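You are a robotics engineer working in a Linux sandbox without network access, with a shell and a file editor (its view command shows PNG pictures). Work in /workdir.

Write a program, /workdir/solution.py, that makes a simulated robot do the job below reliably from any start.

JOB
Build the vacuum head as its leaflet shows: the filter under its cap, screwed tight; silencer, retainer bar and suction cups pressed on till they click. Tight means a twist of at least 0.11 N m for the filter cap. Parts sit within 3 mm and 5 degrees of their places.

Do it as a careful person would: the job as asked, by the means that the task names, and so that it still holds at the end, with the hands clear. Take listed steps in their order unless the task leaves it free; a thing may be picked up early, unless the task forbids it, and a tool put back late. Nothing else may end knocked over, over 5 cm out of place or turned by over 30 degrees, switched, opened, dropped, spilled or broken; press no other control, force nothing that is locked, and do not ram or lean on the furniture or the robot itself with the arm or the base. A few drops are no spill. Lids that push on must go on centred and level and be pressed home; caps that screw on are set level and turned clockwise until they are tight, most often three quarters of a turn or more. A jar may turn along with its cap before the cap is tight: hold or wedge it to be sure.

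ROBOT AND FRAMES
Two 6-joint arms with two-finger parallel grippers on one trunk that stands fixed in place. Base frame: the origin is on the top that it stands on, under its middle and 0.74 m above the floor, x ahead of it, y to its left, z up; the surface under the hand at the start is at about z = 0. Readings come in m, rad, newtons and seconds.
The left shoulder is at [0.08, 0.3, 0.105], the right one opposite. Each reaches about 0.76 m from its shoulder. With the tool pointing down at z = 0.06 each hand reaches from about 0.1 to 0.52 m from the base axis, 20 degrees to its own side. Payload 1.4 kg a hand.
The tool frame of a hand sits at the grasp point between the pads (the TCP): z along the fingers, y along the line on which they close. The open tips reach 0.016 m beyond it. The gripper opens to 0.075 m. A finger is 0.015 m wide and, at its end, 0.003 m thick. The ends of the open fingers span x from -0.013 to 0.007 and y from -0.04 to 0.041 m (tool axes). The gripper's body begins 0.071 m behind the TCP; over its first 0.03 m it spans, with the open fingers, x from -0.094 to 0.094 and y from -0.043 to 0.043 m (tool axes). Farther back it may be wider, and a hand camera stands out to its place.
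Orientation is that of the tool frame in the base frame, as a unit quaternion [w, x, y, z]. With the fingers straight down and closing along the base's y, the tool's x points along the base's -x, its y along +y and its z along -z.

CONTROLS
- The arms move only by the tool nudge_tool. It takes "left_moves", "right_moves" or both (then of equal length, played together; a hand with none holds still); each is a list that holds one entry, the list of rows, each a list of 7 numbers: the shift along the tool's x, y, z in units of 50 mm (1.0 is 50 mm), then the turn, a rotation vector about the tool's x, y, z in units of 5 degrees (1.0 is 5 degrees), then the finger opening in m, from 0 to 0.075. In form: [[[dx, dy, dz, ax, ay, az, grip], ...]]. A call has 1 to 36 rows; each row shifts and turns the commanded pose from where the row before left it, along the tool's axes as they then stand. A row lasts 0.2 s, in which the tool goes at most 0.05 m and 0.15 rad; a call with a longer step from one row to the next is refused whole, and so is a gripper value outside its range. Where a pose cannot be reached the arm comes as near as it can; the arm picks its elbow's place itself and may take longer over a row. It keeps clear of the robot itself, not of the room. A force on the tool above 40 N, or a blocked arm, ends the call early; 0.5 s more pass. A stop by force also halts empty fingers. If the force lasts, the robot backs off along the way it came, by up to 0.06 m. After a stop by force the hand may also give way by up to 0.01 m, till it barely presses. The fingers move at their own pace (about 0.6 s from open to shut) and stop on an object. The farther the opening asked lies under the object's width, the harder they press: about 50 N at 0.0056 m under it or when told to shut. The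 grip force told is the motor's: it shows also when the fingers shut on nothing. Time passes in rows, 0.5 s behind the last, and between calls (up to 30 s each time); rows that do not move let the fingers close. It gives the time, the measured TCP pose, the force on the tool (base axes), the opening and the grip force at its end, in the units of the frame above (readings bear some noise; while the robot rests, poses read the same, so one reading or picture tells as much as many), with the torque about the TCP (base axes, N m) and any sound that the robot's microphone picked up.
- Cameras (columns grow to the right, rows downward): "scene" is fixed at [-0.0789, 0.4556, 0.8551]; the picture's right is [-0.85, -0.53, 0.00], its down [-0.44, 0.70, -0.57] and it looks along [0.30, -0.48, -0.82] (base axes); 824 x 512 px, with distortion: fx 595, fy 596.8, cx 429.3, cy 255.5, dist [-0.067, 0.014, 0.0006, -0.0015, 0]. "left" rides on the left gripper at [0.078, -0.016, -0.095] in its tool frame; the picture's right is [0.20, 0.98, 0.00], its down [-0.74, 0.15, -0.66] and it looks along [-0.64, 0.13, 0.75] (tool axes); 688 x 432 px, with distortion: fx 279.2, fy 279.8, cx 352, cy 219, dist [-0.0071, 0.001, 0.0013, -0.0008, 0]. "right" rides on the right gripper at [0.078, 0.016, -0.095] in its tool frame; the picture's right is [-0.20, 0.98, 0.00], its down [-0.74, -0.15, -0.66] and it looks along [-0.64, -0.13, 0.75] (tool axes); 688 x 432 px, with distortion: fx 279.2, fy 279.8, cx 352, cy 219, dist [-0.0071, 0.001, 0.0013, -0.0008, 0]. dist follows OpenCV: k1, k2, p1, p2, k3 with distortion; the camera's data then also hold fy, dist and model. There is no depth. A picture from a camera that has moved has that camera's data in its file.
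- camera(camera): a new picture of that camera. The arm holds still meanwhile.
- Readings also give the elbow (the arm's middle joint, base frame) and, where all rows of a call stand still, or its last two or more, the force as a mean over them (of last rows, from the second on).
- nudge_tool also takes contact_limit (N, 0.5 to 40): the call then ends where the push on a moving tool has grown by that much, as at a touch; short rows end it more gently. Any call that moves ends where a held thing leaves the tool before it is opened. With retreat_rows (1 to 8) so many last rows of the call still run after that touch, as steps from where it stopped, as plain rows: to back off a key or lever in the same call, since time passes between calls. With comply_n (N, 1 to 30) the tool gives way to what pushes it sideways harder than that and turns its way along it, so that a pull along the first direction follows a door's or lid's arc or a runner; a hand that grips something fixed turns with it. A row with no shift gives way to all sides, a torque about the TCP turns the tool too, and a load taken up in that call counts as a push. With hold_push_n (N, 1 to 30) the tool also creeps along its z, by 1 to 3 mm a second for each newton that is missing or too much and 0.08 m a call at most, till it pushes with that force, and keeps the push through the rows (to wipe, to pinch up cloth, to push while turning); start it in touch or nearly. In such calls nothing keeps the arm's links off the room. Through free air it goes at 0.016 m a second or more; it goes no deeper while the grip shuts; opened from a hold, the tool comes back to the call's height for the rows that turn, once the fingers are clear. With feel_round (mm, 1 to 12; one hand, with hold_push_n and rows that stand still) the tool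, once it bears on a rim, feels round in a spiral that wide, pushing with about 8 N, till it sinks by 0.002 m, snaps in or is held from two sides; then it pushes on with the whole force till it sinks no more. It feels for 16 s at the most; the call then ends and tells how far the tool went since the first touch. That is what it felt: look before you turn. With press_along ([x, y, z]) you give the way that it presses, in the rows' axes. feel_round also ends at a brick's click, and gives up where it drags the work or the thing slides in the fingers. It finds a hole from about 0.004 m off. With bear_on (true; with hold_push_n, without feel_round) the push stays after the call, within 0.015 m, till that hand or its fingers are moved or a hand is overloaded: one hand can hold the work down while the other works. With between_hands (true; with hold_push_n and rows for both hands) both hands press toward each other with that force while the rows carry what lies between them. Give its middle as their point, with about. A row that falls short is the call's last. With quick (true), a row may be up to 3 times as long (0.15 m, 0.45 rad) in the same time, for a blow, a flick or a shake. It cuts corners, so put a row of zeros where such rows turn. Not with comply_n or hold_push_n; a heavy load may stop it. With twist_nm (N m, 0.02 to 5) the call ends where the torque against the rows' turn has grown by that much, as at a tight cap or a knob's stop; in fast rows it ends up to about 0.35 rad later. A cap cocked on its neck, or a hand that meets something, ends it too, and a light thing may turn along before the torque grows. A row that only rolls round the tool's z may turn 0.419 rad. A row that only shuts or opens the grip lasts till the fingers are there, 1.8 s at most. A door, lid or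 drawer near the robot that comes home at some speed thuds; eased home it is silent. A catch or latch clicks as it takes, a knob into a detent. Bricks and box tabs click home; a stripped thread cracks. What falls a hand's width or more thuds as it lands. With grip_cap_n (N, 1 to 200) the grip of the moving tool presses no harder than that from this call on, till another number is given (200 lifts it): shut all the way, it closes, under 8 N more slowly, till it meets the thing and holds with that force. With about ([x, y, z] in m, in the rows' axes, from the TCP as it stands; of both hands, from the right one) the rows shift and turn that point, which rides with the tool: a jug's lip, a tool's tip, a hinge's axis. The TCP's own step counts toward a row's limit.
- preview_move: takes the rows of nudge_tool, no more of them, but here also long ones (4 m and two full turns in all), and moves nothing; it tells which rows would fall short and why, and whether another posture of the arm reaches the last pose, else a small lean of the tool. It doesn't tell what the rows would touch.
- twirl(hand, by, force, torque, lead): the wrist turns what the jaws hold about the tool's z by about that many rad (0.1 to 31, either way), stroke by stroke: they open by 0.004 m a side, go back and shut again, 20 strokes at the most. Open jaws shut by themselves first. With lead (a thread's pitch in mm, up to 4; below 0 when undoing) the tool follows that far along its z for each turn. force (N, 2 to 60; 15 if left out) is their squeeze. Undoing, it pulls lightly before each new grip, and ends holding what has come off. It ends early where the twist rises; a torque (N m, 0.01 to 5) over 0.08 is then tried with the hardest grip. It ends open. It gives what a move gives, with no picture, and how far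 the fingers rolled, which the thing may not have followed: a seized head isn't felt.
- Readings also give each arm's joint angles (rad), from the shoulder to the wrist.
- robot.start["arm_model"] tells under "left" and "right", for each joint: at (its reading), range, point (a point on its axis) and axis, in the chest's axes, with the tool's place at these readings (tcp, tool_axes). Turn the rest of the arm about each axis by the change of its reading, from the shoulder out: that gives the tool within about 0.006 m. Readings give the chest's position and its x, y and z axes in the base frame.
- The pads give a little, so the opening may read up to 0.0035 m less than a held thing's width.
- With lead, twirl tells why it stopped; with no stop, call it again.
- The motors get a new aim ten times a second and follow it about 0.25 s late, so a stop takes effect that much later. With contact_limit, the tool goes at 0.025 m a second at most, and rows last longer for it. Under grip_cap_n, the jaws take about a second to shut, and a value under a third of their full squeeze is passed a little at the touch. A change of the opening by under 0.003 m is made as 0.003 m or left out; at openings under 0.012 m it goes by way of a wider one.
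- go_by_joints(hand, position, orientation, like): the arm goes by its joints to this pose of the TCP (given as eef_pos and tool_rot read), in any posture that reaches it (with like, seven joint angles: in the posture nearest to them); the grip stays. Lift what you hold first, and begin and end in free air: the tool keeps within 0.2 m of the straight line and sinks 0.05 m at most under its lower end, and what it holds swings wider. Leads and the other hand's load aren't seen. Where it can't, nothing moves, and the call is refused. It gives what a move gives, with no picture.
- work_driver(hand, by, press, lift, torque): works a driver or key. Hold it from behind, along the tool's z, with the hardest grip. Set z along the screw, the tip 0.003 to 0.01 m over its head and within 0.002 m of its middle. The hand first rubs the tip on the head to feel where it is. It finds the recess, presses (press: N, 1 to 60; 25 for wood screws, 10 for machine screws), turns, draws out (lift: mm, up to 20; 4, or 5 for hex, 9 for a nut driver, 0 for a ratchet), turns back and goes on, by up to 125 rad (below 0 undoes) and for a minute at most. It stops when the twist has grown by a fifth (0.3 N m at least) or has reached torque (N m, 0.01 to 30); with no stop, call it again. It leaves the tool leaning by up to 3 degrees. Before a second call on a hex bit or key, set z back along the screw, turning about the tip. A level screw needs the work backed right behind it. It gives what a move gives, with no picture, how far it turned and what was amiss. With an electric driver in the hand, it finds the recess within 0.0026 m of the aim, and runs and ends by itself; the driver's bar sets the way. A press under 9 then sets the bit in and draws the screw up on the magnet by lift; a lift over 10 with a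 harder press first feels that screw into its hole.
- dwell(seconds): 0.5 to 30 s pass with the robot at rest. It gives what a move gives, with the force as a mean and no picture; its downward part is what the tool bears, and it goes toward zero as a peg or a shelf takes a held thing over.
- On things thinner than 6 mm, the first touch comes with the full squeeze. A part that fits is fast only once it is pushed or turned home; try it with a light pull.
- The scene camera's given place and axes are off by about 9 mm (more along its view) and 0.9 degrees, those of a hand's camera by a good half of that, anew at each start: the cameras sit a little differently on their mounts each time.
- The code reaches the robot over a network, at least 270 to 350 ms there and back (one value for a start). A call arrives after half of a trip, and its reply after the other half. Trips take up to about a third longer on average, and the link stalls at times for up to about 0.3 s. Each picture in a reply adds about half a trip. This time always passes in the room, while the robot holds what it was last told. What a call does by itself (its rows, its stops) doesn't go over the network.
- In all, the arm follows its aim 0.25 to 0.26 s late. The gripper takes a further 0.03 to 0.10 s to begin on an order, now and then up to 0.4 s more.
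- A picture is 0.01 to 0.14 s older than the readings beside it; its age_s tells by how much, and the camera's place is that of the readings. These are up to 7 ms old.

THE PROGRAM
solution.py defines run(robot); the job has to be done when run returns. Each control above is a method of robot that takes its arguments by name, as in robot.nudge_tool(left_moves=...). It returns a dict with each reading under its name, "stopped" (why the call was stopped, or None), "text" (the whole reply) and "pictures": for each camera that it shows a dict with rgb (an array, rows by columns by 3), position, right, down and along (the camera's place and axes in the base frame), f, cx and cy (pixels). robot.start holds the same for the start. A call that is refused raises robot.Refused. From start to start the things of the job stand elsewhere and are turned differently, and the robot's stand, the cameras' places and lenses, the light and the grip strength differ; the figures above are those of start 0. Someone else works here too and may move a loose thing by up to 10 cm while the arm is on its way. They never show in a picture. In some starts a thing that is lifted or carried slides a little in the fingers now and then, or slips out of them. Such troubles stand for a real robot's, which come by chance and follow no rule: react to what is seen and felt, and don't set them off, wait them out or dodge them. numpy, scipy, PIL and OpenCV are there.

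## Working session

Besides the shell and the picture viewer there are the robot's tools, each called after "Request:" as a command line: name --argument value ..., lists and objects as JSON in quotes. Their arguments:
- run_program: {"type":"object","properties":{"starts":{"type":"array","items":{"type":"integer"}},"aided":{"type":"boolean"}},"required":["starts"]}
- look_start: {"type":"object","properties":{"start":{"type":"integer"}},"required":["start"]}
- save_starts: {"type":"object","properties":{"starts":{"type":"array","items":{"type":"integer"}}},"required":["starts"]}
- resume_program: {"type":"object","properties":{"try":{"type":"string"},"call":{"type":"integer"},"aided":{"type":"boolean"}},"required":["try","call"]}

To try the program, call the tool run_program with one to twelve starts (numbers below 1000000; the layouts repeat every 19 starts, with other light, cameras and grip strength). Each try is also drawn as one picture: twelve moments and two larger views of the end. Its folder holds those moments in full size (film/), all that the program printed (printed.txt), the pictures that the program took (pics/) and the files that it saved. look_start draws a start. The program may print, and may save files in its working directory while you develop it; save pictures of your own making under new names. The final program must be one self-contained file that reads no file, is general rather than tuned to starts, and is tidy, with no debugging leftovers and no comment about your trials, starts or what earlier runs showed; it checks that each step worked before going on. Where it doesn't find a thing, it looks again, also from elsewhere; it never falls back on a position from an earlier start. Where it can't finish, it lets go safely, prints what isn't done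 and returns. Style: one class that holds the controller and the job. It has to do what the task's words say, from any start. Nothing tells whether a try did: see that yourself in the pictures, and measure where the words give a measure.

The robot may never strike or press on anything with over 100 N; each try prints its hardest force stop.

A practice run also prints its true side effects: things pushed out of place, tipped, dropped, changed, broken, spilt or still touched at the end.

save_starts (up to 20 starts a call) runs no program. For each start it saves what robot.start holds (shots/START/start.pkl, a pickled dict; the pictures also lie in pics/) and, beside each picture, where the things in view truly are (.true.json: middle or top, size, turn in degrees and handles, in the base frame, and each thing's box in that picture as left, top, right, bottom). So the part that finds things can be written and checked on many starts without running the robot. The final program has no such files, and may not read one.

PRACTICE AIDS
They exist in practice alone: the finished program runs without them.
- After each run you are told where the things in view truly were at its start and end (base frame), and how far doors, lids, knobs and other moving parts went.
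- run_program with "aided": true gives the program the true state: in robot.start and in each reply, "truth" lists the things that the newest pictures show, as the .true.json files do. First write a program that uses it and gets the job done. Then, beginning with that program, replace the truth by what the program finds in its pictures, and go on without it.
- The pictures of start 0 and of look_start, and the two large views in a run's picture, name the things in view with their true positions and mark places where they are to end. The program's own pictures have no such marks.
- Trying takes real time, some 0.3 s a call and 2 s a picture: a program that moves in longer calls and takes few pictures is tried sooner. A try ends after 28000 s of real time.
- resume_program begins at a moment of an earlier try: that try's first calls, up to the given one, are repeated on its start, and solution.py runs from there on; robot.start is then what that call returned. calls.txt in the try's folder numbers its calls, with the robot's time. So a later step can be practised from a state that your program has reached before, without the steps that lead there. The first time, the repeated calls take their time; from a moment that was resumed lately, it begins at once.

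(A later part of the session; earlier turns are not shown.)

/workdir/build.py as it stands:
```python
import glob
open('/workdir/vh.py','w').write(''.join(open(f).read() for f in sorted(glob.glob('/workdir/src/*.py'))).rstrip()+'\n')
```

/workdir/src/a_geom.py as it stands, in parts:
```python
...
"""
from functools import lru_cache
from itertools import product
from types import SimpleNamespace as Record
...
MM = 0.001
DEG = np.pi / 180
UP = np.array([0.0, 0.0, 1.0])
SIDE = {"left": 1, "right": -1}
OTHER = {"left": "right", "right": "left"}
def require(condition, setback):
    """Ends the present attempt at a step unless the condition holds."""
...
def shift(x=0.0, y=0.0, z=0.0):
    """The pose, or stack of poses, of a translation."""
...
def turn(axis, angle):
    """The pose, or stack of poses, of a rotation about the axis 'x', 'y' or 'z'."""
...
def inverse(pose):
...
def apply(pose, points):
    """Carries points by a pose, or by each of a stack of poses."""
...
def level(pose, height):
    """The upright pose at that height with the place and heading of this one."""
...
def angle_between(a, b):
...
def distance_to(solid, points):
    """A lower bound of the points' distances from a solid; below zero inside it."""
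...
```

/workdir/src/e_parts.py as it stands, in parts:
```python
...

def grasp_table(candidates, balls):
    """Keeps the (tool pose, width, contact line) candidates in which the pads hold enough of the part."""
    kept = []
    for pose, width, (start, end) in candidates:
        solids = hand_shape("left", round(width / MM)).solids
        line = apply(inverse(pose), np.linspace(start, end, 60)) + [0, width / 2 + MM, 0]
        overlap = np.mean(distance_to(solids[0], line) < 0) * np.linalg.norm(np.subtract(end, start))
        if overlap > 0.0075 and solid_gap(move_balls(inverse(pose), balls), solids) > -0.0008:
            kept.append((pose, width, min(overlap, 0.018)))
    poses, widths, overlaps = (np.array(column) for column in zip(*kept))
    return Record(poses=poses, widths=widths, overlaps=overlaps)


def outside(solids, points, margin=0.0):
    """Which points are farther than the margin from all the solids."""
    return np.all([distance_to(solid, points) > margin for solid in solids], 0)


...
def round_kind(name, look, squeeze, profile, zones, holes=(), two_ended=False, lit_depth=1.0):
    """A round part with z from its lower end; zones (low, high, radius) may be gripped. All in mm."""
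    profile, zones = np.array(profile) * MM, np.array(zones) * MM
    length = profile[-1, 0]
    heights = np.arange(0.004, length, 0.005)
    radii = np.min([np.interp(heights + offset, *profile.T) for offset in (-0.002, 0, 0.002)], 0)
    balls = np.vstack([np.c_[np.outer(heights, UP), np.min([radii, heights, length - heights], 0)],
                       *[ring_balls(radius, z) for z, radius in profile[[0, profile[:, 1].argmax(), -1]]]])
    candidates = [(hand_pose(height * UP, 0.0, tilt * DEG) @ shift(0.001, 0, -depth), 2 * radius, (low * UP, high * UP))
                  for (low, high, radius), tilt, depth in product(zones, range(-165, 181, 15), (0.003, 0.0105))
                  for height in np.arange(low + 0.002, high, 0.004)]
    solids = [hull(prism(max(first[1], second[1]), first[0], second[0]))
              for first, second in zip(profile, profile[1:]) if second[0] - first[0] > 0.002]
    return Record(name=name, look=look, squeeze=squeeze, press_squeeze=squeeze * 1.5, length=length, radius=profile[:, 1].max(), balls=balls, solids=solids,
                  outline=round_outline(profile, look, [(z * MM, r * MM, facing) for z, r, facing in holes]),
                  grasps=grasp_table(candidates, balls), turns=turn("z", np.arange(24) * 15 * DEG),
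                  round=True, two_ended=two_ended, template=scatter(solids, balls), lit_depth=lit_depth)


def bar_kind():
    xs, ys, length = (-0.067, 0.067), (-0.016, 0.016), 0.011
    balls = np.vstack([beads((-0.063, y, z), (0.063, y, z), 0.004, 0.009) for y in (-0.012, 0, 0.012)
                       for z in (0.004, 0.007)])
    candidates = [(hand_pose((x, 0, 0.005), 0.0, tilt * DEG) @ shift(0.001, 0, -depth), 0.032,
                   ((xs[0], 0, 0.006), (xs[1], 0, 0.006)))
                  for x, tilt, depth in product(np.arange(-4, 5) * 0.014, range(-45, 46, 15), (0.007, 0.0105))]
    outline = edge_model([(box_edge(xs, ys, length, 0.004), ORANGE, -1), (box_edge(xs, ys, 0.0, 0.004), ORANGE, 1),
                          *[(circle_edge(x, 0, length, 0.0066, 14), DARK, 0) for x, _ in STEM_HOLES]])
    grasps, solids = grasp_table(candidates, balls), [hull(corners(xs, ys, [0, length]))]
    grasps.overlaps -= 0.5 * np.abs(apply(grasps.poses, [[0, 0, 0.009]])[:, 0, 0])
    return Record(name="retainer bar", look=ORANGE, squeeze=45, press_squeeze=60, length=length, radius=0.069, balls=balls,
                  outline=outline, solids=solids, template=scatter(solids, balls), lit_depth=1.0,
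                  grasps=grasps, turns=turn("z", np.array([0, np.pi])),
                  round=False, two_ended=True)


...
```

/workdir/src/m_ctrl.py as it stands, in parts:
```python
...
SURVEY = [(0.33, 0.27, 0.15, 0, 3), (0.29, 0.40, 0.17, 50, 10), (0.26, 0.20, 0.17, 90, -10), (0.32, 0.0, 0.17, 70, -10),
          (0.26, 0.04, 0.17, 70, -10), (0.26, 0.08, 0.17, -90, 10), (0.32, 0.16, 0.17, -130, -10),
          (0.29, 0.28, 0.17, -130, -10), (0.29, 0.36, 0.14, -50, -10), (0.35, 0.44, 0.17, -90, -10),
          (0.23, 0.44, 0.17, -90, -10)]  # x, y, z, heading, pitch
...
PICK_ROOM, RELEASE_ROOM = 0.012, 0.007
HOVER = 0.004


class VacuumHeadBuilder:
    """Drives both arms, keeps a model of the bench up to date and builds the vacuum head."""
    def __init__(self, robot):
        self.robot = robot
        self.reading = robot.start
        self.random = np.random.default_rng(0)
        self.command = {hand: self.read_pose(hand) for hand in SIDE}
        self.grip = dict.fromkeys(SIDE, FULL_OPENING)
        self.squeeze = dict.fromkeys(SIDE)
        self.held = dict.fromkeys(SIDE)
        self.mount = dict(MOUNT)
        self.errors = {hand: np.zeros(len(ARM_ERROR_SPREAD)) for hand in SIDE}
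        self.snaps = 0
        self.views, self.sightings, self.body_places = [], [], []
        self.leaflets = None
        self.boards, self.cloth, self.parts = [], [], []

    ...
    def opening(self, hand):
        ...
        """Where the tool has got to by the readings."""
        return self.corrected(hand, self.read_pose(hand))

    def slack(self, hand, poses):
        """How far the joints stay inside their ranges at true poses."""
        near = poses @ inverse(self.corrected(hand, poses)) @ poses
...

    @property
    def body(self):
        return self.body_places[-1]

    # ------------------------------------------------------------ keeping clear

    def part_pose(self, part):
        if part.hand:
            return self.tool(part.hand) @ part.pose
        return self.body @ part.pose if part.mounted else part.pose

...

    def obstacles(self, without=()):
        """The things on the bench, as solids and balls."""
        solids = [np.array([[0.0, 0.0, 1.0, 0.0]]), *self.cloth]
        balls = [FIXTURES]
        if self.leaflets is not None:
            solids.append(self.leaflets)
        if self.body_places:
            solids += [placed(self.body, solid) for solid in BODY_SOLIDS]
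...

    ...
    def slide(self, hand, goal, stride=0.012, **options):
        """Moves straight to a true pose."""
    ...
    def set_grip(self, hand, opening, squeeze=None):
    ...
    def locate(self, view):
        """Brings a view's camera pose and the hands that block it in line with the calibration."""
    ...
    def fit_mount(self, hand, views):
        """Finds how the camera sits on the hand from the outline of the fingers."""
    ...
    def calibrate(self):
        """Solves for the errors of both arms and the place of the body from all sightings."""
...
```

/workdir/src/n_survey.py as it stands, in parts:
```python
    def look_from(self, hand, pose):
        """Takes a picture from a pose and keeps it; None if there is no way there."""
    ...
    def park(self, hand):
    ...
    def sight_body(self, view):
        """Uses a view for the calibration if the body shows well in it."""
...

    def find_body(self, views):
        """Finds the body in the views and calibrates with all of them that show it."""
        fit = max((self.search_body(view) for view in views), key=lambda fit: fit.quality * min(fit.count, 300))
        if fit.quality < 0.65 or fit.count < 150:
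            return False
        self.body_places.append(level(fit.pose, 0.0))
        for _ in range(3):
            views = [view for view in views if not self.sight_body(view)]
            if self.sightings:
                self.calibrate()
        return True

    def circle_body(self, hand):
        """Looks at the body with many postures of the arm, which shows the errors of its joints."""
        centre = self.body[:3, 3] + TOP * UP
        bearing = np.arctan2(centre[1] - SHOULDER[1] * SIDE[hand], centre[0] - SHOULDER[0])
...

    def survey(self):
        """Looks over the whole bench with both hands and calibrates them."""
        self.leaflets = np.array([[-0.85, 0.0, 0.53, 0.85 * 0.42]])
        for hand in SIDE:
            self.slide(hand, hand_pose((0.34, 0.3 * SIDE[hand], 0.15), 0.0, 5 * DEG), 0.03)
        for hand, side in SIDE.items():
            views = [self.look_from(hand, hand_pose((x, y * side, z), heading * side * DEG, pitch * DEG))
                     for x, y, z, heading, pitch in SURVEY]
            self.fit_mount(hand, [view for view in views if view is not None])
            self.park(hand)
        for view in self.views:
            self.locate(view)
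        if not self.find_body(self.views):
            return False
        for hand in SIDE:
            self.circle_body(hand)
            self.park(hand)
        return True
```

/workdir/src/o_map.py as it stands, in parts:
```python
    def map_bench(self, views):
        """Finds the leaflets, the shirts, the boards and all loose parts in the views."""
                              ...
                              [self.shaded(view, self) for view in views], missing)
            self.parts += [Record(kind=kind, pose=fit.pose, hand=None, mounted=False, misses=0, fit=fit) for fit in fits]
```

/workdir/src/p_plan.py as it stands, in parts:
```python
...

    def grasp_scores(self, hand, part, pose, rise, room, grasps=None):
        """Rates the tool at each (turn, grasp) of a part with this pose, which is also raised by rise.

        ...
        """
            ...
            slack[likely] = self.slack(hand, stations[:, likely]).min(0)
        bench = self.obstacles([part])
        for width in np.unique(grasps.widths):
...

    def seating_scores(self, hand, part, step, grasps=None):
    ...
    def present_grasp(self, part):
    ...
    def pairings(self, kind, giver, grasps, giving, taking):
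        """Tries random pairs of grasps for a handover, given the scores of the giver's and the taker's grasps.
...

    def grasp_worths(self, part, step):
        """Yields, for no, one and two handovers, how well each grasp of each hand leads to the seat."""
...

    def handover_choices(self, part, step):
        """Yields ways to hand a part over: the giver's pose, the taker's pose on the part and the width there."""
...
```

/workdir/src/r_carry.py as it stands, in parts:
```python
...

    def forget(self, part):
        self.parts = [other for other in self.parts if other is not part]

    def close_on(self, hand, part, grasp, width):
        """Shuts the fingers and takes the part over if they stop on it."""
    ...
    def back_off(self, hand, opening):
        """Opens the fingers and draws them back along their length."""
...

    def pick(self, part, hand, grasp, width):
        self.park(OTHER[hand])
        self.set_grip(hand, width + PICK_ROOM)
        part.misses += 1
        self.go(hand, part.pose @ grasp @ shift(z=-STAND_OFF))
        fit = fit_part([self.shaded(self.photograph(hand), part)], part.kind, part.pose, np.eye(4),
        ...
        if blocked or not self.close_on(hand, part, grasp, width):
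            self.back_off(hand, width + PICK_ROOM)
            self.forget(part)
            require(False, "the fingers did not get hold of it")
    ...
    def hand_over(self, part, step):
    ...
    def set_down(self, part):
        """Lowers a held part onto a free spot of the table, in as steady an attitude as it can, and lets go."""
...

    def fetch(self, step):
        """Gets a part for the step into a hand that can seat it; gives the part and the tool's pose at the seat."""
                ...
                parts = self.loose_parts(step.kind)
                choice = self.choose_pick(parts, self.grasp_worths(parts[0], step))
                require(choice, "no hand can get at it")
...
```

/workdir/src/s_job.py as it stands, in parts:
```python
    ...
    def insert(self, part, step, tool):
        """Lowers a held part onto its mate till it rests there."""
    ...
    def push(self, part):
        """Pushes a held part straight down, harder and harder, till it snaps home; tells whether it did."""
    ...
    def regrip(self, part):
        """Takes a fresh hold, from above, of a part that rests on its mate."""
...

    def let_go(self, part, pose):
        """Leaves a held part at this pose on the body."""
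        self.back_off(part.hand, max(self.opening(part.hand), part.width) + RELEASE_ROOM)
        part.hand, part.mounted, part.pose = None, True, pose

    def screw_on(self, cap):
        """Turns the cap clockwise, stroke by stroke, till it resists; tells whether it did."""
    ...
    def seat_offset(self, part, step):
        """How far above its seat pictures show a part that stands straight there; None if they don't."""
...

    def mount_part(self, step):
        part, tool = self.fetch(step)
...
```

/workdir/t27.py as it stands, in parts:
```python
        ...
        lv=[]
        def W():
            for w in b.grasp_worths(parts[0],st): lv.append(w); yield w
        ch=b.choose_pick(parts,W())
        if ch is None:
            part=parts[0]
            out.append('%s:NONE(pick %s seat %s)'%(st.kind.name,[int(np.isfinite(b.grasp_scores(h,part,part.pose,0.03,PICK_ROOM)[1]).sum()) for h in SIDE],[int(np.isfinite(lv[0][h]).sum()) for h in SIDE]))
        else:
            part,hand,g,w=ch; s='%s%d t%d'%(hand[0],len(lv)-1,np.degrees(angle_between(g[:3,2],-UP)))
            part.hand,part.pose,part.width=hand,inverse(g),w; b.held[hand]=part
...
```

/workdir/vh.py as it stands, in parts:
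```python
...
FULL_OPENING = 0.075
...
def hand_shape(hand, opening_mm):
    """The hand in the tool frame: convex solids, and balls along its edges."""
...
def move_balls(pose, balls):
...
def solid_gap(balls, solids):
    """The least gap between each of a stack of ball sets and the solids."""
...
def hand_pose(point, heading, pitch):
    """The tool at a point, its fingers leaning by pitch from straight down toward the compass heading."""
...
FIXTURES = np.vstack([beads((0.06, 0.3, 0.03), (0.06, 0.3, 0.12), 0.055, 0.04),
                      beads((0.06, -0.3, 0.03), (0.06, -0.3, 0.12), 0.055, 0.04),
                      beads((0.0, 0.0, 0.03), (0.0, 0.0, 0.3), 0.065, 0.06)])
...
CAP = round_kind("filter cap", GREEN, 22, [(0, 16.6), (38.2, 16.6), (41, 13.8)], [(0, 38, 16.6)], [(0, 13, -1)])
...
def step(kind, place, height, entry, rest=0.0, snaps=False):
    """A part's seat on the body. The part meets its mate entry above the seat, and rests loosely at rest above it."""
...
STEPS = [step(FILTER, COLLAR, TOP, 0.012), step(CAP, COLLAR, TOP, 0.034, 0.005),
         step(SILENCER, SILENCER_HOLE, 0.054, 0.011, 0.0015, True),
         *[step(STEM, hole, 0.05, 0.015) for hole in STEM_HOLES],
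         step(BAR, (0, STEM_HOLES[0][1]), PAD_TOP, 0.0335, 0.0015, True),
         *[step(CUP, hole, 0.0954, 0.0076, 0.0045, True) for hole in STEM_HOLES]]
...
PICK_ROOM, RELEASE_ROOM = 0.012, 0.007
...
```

View /workdir/tmp/m.png

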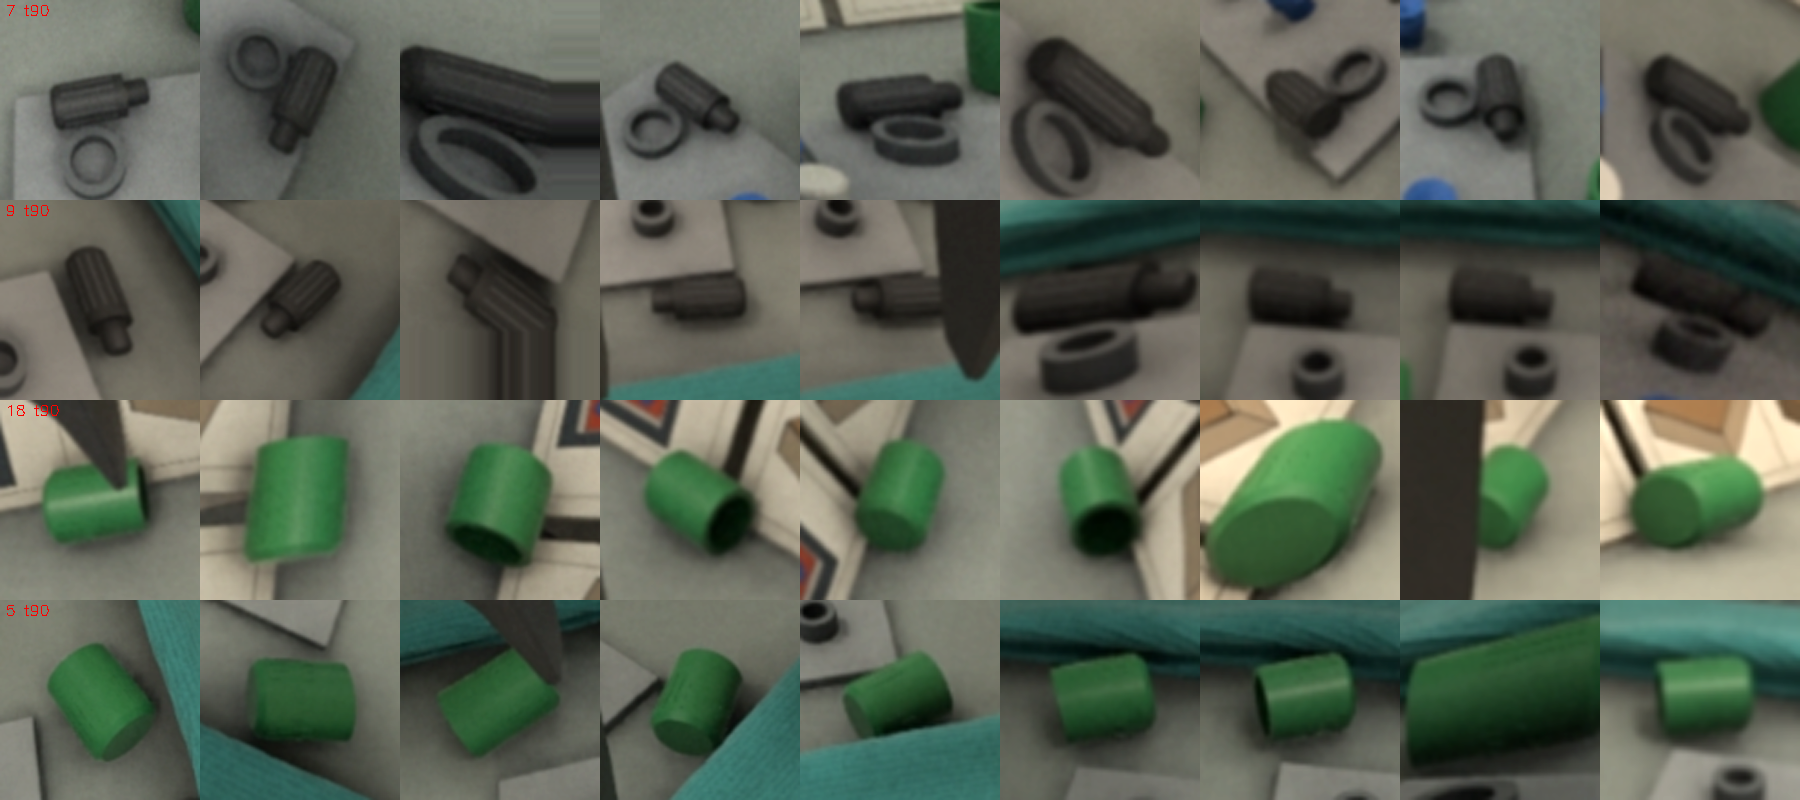

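```bash
cd /workdir; python3 - <<'E'
s=open('src/e_parts.py').read()
old=s[s.index('def grasp_table'):s.index('def outside(')]
new='''def side_grasps(candidates, balls):
    """Yields (tool pose, width, overlap) for the (tool pose, width, contact line) in which the pads hold enough."""
    for pose, width, (start, end) in candidates:
        solids = hand_shape("left", round(width / MM)).solids
        line = apply(inverse(pose), np.linspace(start, end, 60)) + [0, width / 2 + MM, 0]
        overlap = np.mean(distance_to(solids[0], line) < 0) * np.linalg.norm(np.subtract(end, start))
        if overlap > 0.0075 and solid_gap(move_balls(inverse(pose), balls), solids) > -0.0008:
            yield pose, width, min(overlap, 0.018)


def end_grasps(length):
    """Yields the grasps that hold a round part between its two ends."""
    for roll, depth in product((-90, 90), (0.005, 0.008, 0.011)):
        yield hand_pose((0, 0, length / 2), 0.0, 90 * DEG) @ turn("z", roll * DEG) @ shift(0.002, 0, -depth), length, 0.0


def grasp_table(grasps):
    poses, widths, overlaps = (np.array(column) for column in zip(*grasps))
    return Record(poses=poses, widths=widths, overlaps=overlaps)


'''
s=s.replace(old,new)
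s=s.replace("grasps=grasp_table(candidates, balls), turns","grasps=grasp_table([*side_grasps(candidates, balls), *end_grasps(length)]), turns")
s=s.replace("grasps, solids = grasp_table(candidates, balls),","grasps, solids = grasp_table(side_grasps(candidates, balls)),")
open('src/e_parts.py','w').write(s)
s=open('src/p_plan.py').read()
i=s.index('    def grasp_worths'); j=s.index('    def handover_choices')
s=s[:i]+'''    def grasp_worths(self, part, step, favoured=None):
        """Yields, for no, one and two handovers, how well each grasp of each hand leads to the seat.

        The search for handovers dwells on the grasps whose favoured scores are finite.
        """
        grasps = part.kind.grasps
        worth = {hand: self.seating_scores(hand, part, step)[1].max(0) for hand in SIDE}
        yield worth
        for _ in range(2):
            passed = {hand: worth[hand].copy() for hand in SIDE}
            for hand in SIDE:
                for giving in (grasps.widths, favoured[hand] if favoured else grasps.widths):
                    first, _, _, scores = self.pairings(part.kind, hand, grasps, giving, worth[OTHER[hand]])
                    np.maximum.at(passed[hand], first, scores - 5)
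            worth = passed
            yield worth

    def choose_pick(self, parts, step):
        """The best (part, hand, tool pose on the part, width) to begin the step with, or None."""
        picks = [(part, hand, self.grasp_scores(hand, part, part.pose, 0.03, PICK_ROOM)[1] - part.misses)
                 for part, hand in product(parts, SIDE)]
        feasible = {hand: np.max([scores for _, picker, scores in picks if picker == hand], (0, 1)) for hand in SIDE}
        for worth in chain(self.grasp_worths(parts[0], step, feasible), [dict.fromkeys(SIDE, 0.0)]):
            part, hand, scores = max(picks, key=lambda pick: (pick[2] + worth[pick[1]]).max())
            scores = scores + worth[hand] + self.random.uniform(0, 0.4 * part.misses, scores.shape)
            if np.isfinite(scores.max()):
                k, grasp = np.unravel_index(scores.argmax(), scores.shape)
                return part, hand, part.kind.turns[k] @ part.kind.grasps.poses[grasp], part.kind.grasps.widths[grasp]
        return None

'''+s[j:]
open('src/p_plan.py','w').write(s)
s=open('src/a_geom.py').read()
s=s.replace("from itertools import product","from itertools import chain, product")
open('src/a_geom.py','w').write(s)
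s=open('src/r_carry.py').read()
s=s.replace("self.choose_pick(parts, self.grasp_worths(parts[0], step))","self.choose_pick(parts, step)")
open('src/r_carry.py','w').write(s)
s=open('t27.py').read()
s=s.replace('''        lv=[]
        def W():
            for w in b.grasp_worths(parts[0],st): lv.append(w); yield w
        ch=b.choose_pick(parts,W())''','''        ch=b.choose_pick(parts,st)''').replace(",[int(np.isfinite(lv[0][h]).sum()) for h in SIDE]",",''")
s=s.replace("s='%s%d t%d'%(hand[0],len(lv)-1,np.degrees(angle_between(g[:3,2],-UP)))","s='%s %s%d'%(hand[0],'E' if abs(g[2,1])>.5 else 't',np.degrees(angle_between(g[:3,2],-UP)))")
open('t27.py','w').write(s)
E
python3 build.py; export OMP_NUM_THREADS=1 OPENBLAS_NUM_THREADS=1
time (python3 t27.py "[5,7,9]"  > tmp/a.txt & python3 t27.py "[10,11,18]"  > tmp/b.txt; wait); cat tmp/a.txt tmp/b.txt | cut -c1-400
```

```text
5 25s lter:l t0 |  cap:r t89>t0 | silencer:NONE(pick [0, 0] seat ) | stem:l t0 | stem:l t0 | stem:l t0 | stem:l t59 |  bar:l t0 |  cup:l t15 |  cup:l t15 |  cup:l t15 |  cup:l t15
7 27s lter:r t14 |  cap:r t180>t14 | ncer:r E90>t44 | stem:l t15 | stem:r t0 | stem:l t15 | stem:l t15 |  bar:l t15 |  cup:r t15 |  cup:r t15 |  cup:r t15 |  cup:r t15
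9 22s lter:r t15 |  cap:r t44 | ncer:r E90>t44 | stem:l t15 | stem:l t14 | stem:l t15 | stem:l t15 |  bar:l t15 |  cup:l t29 |  cup:r t29 |  cup:r t75 |  cup:r t180>t15
10 29s lter:r t15 |  cap:r t75 | ncer:r t105>t15 | stem:l t15 | stem:l t75 | stem:l t105>t15 | stem:l t105>t150>t15 |  bar:l t15 |  cup:r t15 |  cup:l t15 |  cup:r t15 |  cup:r t150>t29
11 20s lter:r t15 |  cap:l t14 | silencer:NONE(pick [0, 0] seat ) | stem:l t0 | stem:l t15 | stem:l t15 | stem:l t59 |  bar:l t14 |  cup:l t15 |  cup:r t15 |  cup:l t29 |  cup:r t29
18 32s lter:l t89>t29 |  cap:r E90>t0 | ncer:r t75 | stem:l t0 | stem:l t0 | stem:l t0 | stem:r t89>t0 |  bar:l t14 |  cup:r t15 |  cup:l t0 |  cup:l t45 |  cup:r t0>t135>t75
real	1m22.461s
user	2m35.560s
sys	0m0.866s
```

```bash
cd /workdir; python3 - <<'E'
import re
s=open('src/m_ctrl.py').read()
s=s.replace("        self.snaps = 0\n","        self.snaps = self.setbacks = 0\n        self.outdated = False\n")
s=s.replace('''    def obstacles(self, without=()):
        """The things on the bench, as solids and balls."""
        solids = [np.array([[0.0, 0.0, 1.0, 0.0]]), *self.cloth]''','''    def obstacles(self, without=(), give=0.0):
        """The things on the bench, as solids and balls; cloth may be pushed aside by give."""
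        solids = [np.array([[0.0, 0.0, 1.0, 0.0]]), *[solid + [0, 0, 0, give] for solid in self.cloth]]''')
s=s.replace('''    @property
    def body(self):
        return self.body_places[-1]
''','''    @property
    def body(self):
        return self.body_places[-1]

    @property
    def in_hand(self):
        return self.held["left"] or self.held["right"]
''')
s=s.replace("        self.leaflets = None\n","        self.leaflets = NEAREST_LEAFLETS\n")
s=s.replace('''        balls = [FIXTURES]
        if self.leaflets is not None:
            solids.append(self.leaflets)
''','''        balls = [FIXTURES]
''').replace("np.array([[0.0, 0.0, 1.0, 0.0]]), *[solid + [0, 0, 0, give]","np.array([[0.0, 0.0, 1.0, 0.0]]), self.leaflets, *[solid + [0, 0, 0, give]")
s=s.replace("HOVER = 0.004\n","HOVER = 0.004\nNEAREST_LEAFLETS = np.array([[-0.85, 0.0, 0.53, 0.357]])  # the hands stay short of this till they have seen them\nATTEMPTS = 10\n")
open('src/m_ctrl.py','w').write(s)

s=open('src/n_survey.py').read()
i=s.index('    def find_body'); j=s.index('    def circle_body'); k=s.index('    def survey')
s=s[:i]+'''    def find_body(self, views):
        """Finds the body in the views, near its last place or else anywhere, and calibrates with them."""
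        for find in (self.track_body, self.search_body)[not self.body_places:]:
            fit = max(map(find, views), key=lambda fit: fit.quality * min(fit.count, 300))
            if fit.quality > 0.65 and fit.count > 150:
                break
        else:
            require(False, "the body is nowhere to be seen")
        self.body_places.append(level(fit.pose, 0.0))
        for _ in range(3):
            views = [view for view in views if not self.sight_body(view)]
            if self.sightings:
                self.calibrate()

'''+s[j:k]+'''    def survey(self):
        """Looks over the whole bench with both hands, calibrates them and finds what is on it."""
        first = not self.body_places
        stray = [0.015, 0.015, 0.005, 12, 4] * self.random.uniform(-1, 1, (len(SURVEY), 5)) * bool(self.views)
        self.views = []
        for hand, side in SIDE.items():
            if self.views or not first:
                self.park(OTHER[hand])
            if not self.held[hand]:
                self.set_grip(hand, FULL_OPENING)
            views = [self.look_from(hand, hand_pose((x, y * side, z), heading * side * DEG, pitch * DEG))
                     for x, y, z, heading, pitch in SURVEY + stray]
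            require(any(views), "the way is blocked")
            if first:
                self.fit_mount(hand, [view for view in views if view])
        for view in self.views:
            self.locate(view)
        self.find_body(self.views)
        for hand in ("right", "left")[:2 * first]:
            self.park(OTHER[hand])
            self.circle_body(hand)
        self.map_bench(self.views)
        self.outdated = False
'''
open('src/n_survey.py','w').write(s)

s=open('src/o_map.py').read()
s=s.replace("hand=None, mounted=False, misses=0, fit=fit)","hand=None, mounted=False, step=None, fit=fit)")
s+='''
    def loose_parts(self, kind):
        """The parts of a kind that lie about; looks over the bench anew if things have changed or none is known."""
        def known():
            return [part for part in self.parts if part.kind is kind and not part.mounted and not part.hand]

        if self.outdated or not known():
            self.survey()
        require(known(), "it is nowhere to be seen")
        return known()

    def forget(self, part):
        self.parts = [other for other in self.parts if other is not part]
        self.outdated = True
'''
open('src/o_map.py','w').write(s)

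s=open('src/p_plan.py').read()
s=s.replace("def grasp_scores(self, hand, part, pose, rise, room, grasps=None):","def grasp_scores(self, hand, part, pose, rise, room, grasps=None, give=0.0):").replace("bench = self.obstacles([part])","bench = self.obstacles([part], give)")
i=s.index('    def choose_pick'); j=s.index('    def handover_choices')
s=s[:i]+'''    def choose_pick(self, parts, step=None):
        """The best (part, hand, tool pose on the part, width) to begin the step with, or just to lift; or None."""
        for room, give in ((PICK_ROOM, 0.0), (PICK_ROOM, 0.005), (RELEASE_ROOM, 0.009), (RELEASE_ROOM, 0.02)):
            picks = [(part, hand, self.grasp_scores(hand, part, part.pose, 0.03, room, give=give)[1])
                     for part, hand in product(parts, SIDE)]
            feasible = {hand: np.max([pick[2] for pick in picks if pick[1] == hand], (0, 1)) for hand in SIDE}
            if np.isfinite(list(feasible.values())).any():
                break
        else:
            return None
        for _, _, scores in picks:
            scores += self.setbacks * (self.random.uniform(0, 0.3, scores.shape) + self.random.uniform(0, 0.5))
        for worth in chain(self.grasp_worths(parts[0], step, feasible) if step else [], [dict.fromkeys(SIDE, 0.0)]):
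            part, hand, scores = max(picks, key=lambda pick: (pick[2] + worth[pick[1]]).max())
            if np.isfinite((scores + worth[hand]).max()):
                k, grasp = np.unravel_index((scores + worth[hand]).argmax(), scores.shape)
                grasps = part.kind.grasps
                return part, hand, part.kind.turns[k] @ grasps.poses[grasp], grasps.widths[grasp], room

'''+s[j:]
open('src/p_plan.py','w').write(s)

s=open('src/r_carry.py').read()
i=s.index('    def forget'); j=s.index('    def close_on')
s=s[:i]+s[j:]
s=s.replace('''    def pick(self, part, hand, grasp, width):
        self.park(OTHER[hand])
        self.set_grip(hand, width + PICK_ROOM)
        part.misses += 1
''','''    def pick(self, part, hand, grasp, width, room):
        self.park(OTHER[hand])
        self.set_grip(hand, width + room)
''').replace('''            self.back_off(hand, width + PICK_ROOM)
            self.forget(part)''','''            self.back_off(hand, width + room)
            self.forget(part)''')
i=s.index('    def fetch')
s=s[:i]+'''    def make_room(self, part):
        """Takes a loose neighbour that is in the way of a part to a free spot."""
        neighbours = [other for other in self.parts if other is not part and not other.mounted
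                      and np.linalg.norm(other.pose[:3, 3] - part.pose[:3, 3]) < 0.12]
        for other in sorted(neighbours, key=lambda other: np.linalg.norm(other.pose[:3, 3] - part.pose[:3, 3])):
            choice = self.choose_pick([other])
            if choice:
                self.pick(*choice)
                return self.set_down(other)
        self.outdated = True
        require(False, "no hand can get at it")

    def fetch(self, step):
        """Gets a part for the step into a hand that can seat it; gives the part and the tool's pose at the seat."""
        for _ in range(6):
            part = self.in_hand
            if part and part.kind is step.kind:
                tools, scores = self.seating_scores(part.hand, part, step, self.present_grasp(part))
                if np.isfinite(scores.max()):
                    return part, tools[scores.argmax(), 0]
                self.hand_over(part, step)
            elif part:
                self.set_down(part)
            else:
                parts = self.loose_parts(step.kind)
                choice = self.choose_pick(parts, step)
                self.pick(*choice) if choice else self.make_room(parts[0])
        require(False, "no hand can bring it to its place")
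'''
open('src/r_carry.py','w').write(s)

s=open('src/s_job.py').read()
i=s.index('    def mount_part')
s=s[:i]+'''    def check_seat(self, part, step):
        """Gives how far above its seat a part stands, and gives the part up for lost if it is not there."""
        offset = self.seat_offset(part, step)
        if offset is None or offset > step.rest + 0.005:
            self.forget(part)
            require(False, "it is not in its place")
        return offset

    # ------------------------------------------------------------ the job

    def mount_part(self, step):
        """Does what is still to do of a step."""
        part = next((part for part in self.parts if part.step is step), None)
        if not part:
            part, tool = self.fetch(step)
            snaps = self.snaps
            self.insert(part, step, tool)
            part.fast = step.snaps and (self.snaps > snaps or self.push(part))
            self.let_go(part, step)
        self.check_seat(part, step)
        if step.snaps and not part.fast:
            self.regrip(part)
            part.fast = self.push(part)
            self.let_go(part, step)
            self.check_seat(part, step)
            require(part.fast, "it has not clicked home")
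        if step.kind is CAP:
            require(self.screw_on(part), "it is not tight")
            require(self.check_seat(part, step) < 0.003, "it has not screwed down")
        part.pose = step.seat

    def carry_out(self, step):
        """Tries a step again and again; tells whether it got done."""
        fumbles = 0
        for self.setbacks in range(ATTEMPTS):
            try:
                if fumbles >= 2:
                    self.set_down(self.in_hand)
                self.mount_part(step)
                return True
            except (RuntimeError, self.robot.Refused) as setback:
                print(f"{step.kind.name}: {setback}")
                fumbles = fumbles + 1 if self.in_hand else 0
        return False

    def build(self):
        """Builds the vacuum head, clears the hands and tells what is left undone."""
        for hand in SIDE:
            self.slide(hand, hand_pose((0.34, 0.3 * SIDE[hand], 0.15), 0.0, 5 * DEG), 0.03)
        undone = list(dropwhile(self.carry_out, STEPS))
        with suppress(RuntimeError, self.robot.Refused):
            if self.in_hand:
                self.set_down(self.in_hand)
        for hand in SIDE:
            self.park(hand)
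        print("Not done: " + ", ".join(step.kind.name for step in undone) if undone else "The vacuum head is built.")


def run(robot):
    VacuumHeadBuilder(robot).build()
'''
s=s.replace('''    def let_go(self, part, pose):
        """Leaves a held part at this pose on the body."""
        self.back_off(part.hand, max(self.opening(part.hand), part.width) + RELEASE_ROOM)
        part.hand, part.mounted, part.pose = None, True, pose
''','''    def let_go(self, part, step):
        """Leaves a held part on its seat."""
        self.back_off(part.hand, max(self.opening(part.hand), part.width) + RELEASE_ROOM)
        part.hand, part.mounted, part.step = None, True, step
        part.pose = shift(z=0.0 if part.fast else step.rest) @ step.seat
''')
open('src/s_job.py','w').write(s)
s=open('src/a_geom.py').read()
s=s.replace("from functools import lru_cache\nfrom itertools import chain, product","from contextlib import suppress\nfrom functools import lru_cache\nfrom itertools import chain, dropwhile, product")
open('src/a_geom.py','w').write(s)
E
python3 build.py; python3 -c "import vh"; cat exp.py | head -30; cat runs/021_start0/calls.txt | head -5; ls runs/021_start0; cat runs/021_start0/printed.txt | head
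```

```text
from harness import *
def rep(b,hand,tag=''):
    r=b.reading; T=b.felt_tool(hand); C=b.tool(hand); p=b.held[hand]
    rel=apply(inverse(b.body),(T@p.pose)[:3,3] if p else T[:3,3])*1000
    extra=[l for l in r['text'].splitlines() if not any(l.startswith(k) for k in ('time','left_','right_','chest','left joints','right joints'))]
    say('#%d'%b.robot.calls,tag,'at',rel.round(1),'cmd-felt',((C-T)[:3,3]*1000).round(1),'F',r[hand+'_ft_force'],r.get(hand+'_mean force',''),'T',r[hand+'_ft_torque'],'w',r[hand+'_gripper_width'],r[hand+'_gripper_force'],'t',r['time'],'|',r['stopped'],extra)
def truth_of(b,name,near):
    F=b.frame(b.things()); best=None
    for t in b.robot.truth or []:
        if t['name']==name:
            p=apply(F,t['centre'])
            if best is None or np.linalg.norm(p-near)<np.linalg.norm(best[0]-near): best=(p,t)
    if best: say('   truth',name,(apply(inverse(b.body),best[0])*1000).round(1),{k:v for k,v in best[1].items() if k not in('name','box','size')})
NAME={k.name:n for n,k in KINDS.items()}
def shot(b,hand,part):
    v=b.photograph(hand); truth_of(b,NAME[part.kind.name],b.part_pose(part)[:3,3]); return v
def part_of(b,kind,near=None):
    ps=[p for p in b.parts if p.kind is kind and not p.mounted]
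    return ps[0] if near is None else min(ps,key=lambda p:np.linalg.norm(p.pose[:2,3]-near))
def refit(b,part,views):
    f=fit_outline(views,part.kind.outline,part.pose,[.003]*3+[.03,.03,.001 if part.kind.round else .05],(6,4,3,2,2))
    say('   refit',(to_step(inverse(part.pose)@f.pose)*[1000,1000,1000,57,57,57]).round(1),'q %.2f'%f.quality,f.count); return f
def pick(b,hand,part,a,g,squeeze=20,room=0.012):
    G=part.kind.turns[a]@part.kind.grasps.poses[g]; w=part.kind.grasps.widths[g]
    say('pick',part.kind.name,hand,'G',(part.kind.grasps.poses[g][:3,3]*1000).round(1),'tilt %.0f'%np.degrees(np.arctan2(part.kind.grasps.poses[g][0,2],-part.kind.grasps.poses[g][2,2])))
    if b.grip[hand]<0.07: b.set_grip(hand,0.075)
    assert b.travel(hand,part.pose@G@shift(z=-0.06))
    v=shot(b,hand,part); f=refit(b,part,[v])
    if f.quality>0.5: part.pose=f.pose
    b.set_grip(hand,w+room)
1 1.5 s nudge_tool
2 3.2 s nudge_tool
3 4.5 s nudge_tool
4 4.8 s camera
5 7.5 s nudge_tool
calls.txt
film
film.png
log.pkl
out.txt
pics
printed.txt
s.pkl
s10.pkl
s8.pkl
s9.pkl
solution.py
```

```bash
cd /workdir; ls; wc -l src/*.py vh.py; cat build.py
```

```text
__pycache__
ba.py
build.py
dev.py
exp.py
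harness.py
kin.py
mont.py
pics
runs
shots
solution.py
src
start0
survey.txt
sv.py
t1.py
t10.py
t11.py
t12.py
t13.py
t14.py
t15.py
t16.py
t17.py
t18.py
t19.py
t2.py
t20.py
t21.py
t22.py
t23.py
t24.py
t25.py
t26.py
t27.py
t28.py
t3.py
t4.py
t5.py
t6.py
t7.py
t8.py
t9.py
tmp
tr.py
vh.py
vis0.py
   202 src/a_geom.py
   158 src/b_vision.py
   102 src/c_hand.py
    73 src/d_body.py
   179 src/e_parts.py
   200 src/f_find.py
   332 src/m_ctrl.py
    66 src/n_survey.py
    34 src/o_map.py
   115 src/p_plan.py
    70 src/q_align.py
   131 src/r_carry.py
   184 src/s_job.py
  1846 vh.py
  3692 total
import glob
open('/workdir/vh.py','w').write(''.join(open(f).read() for f in sorted(glob.glob('/workdir/src/*.py'))).rstrip()+'\n')
```

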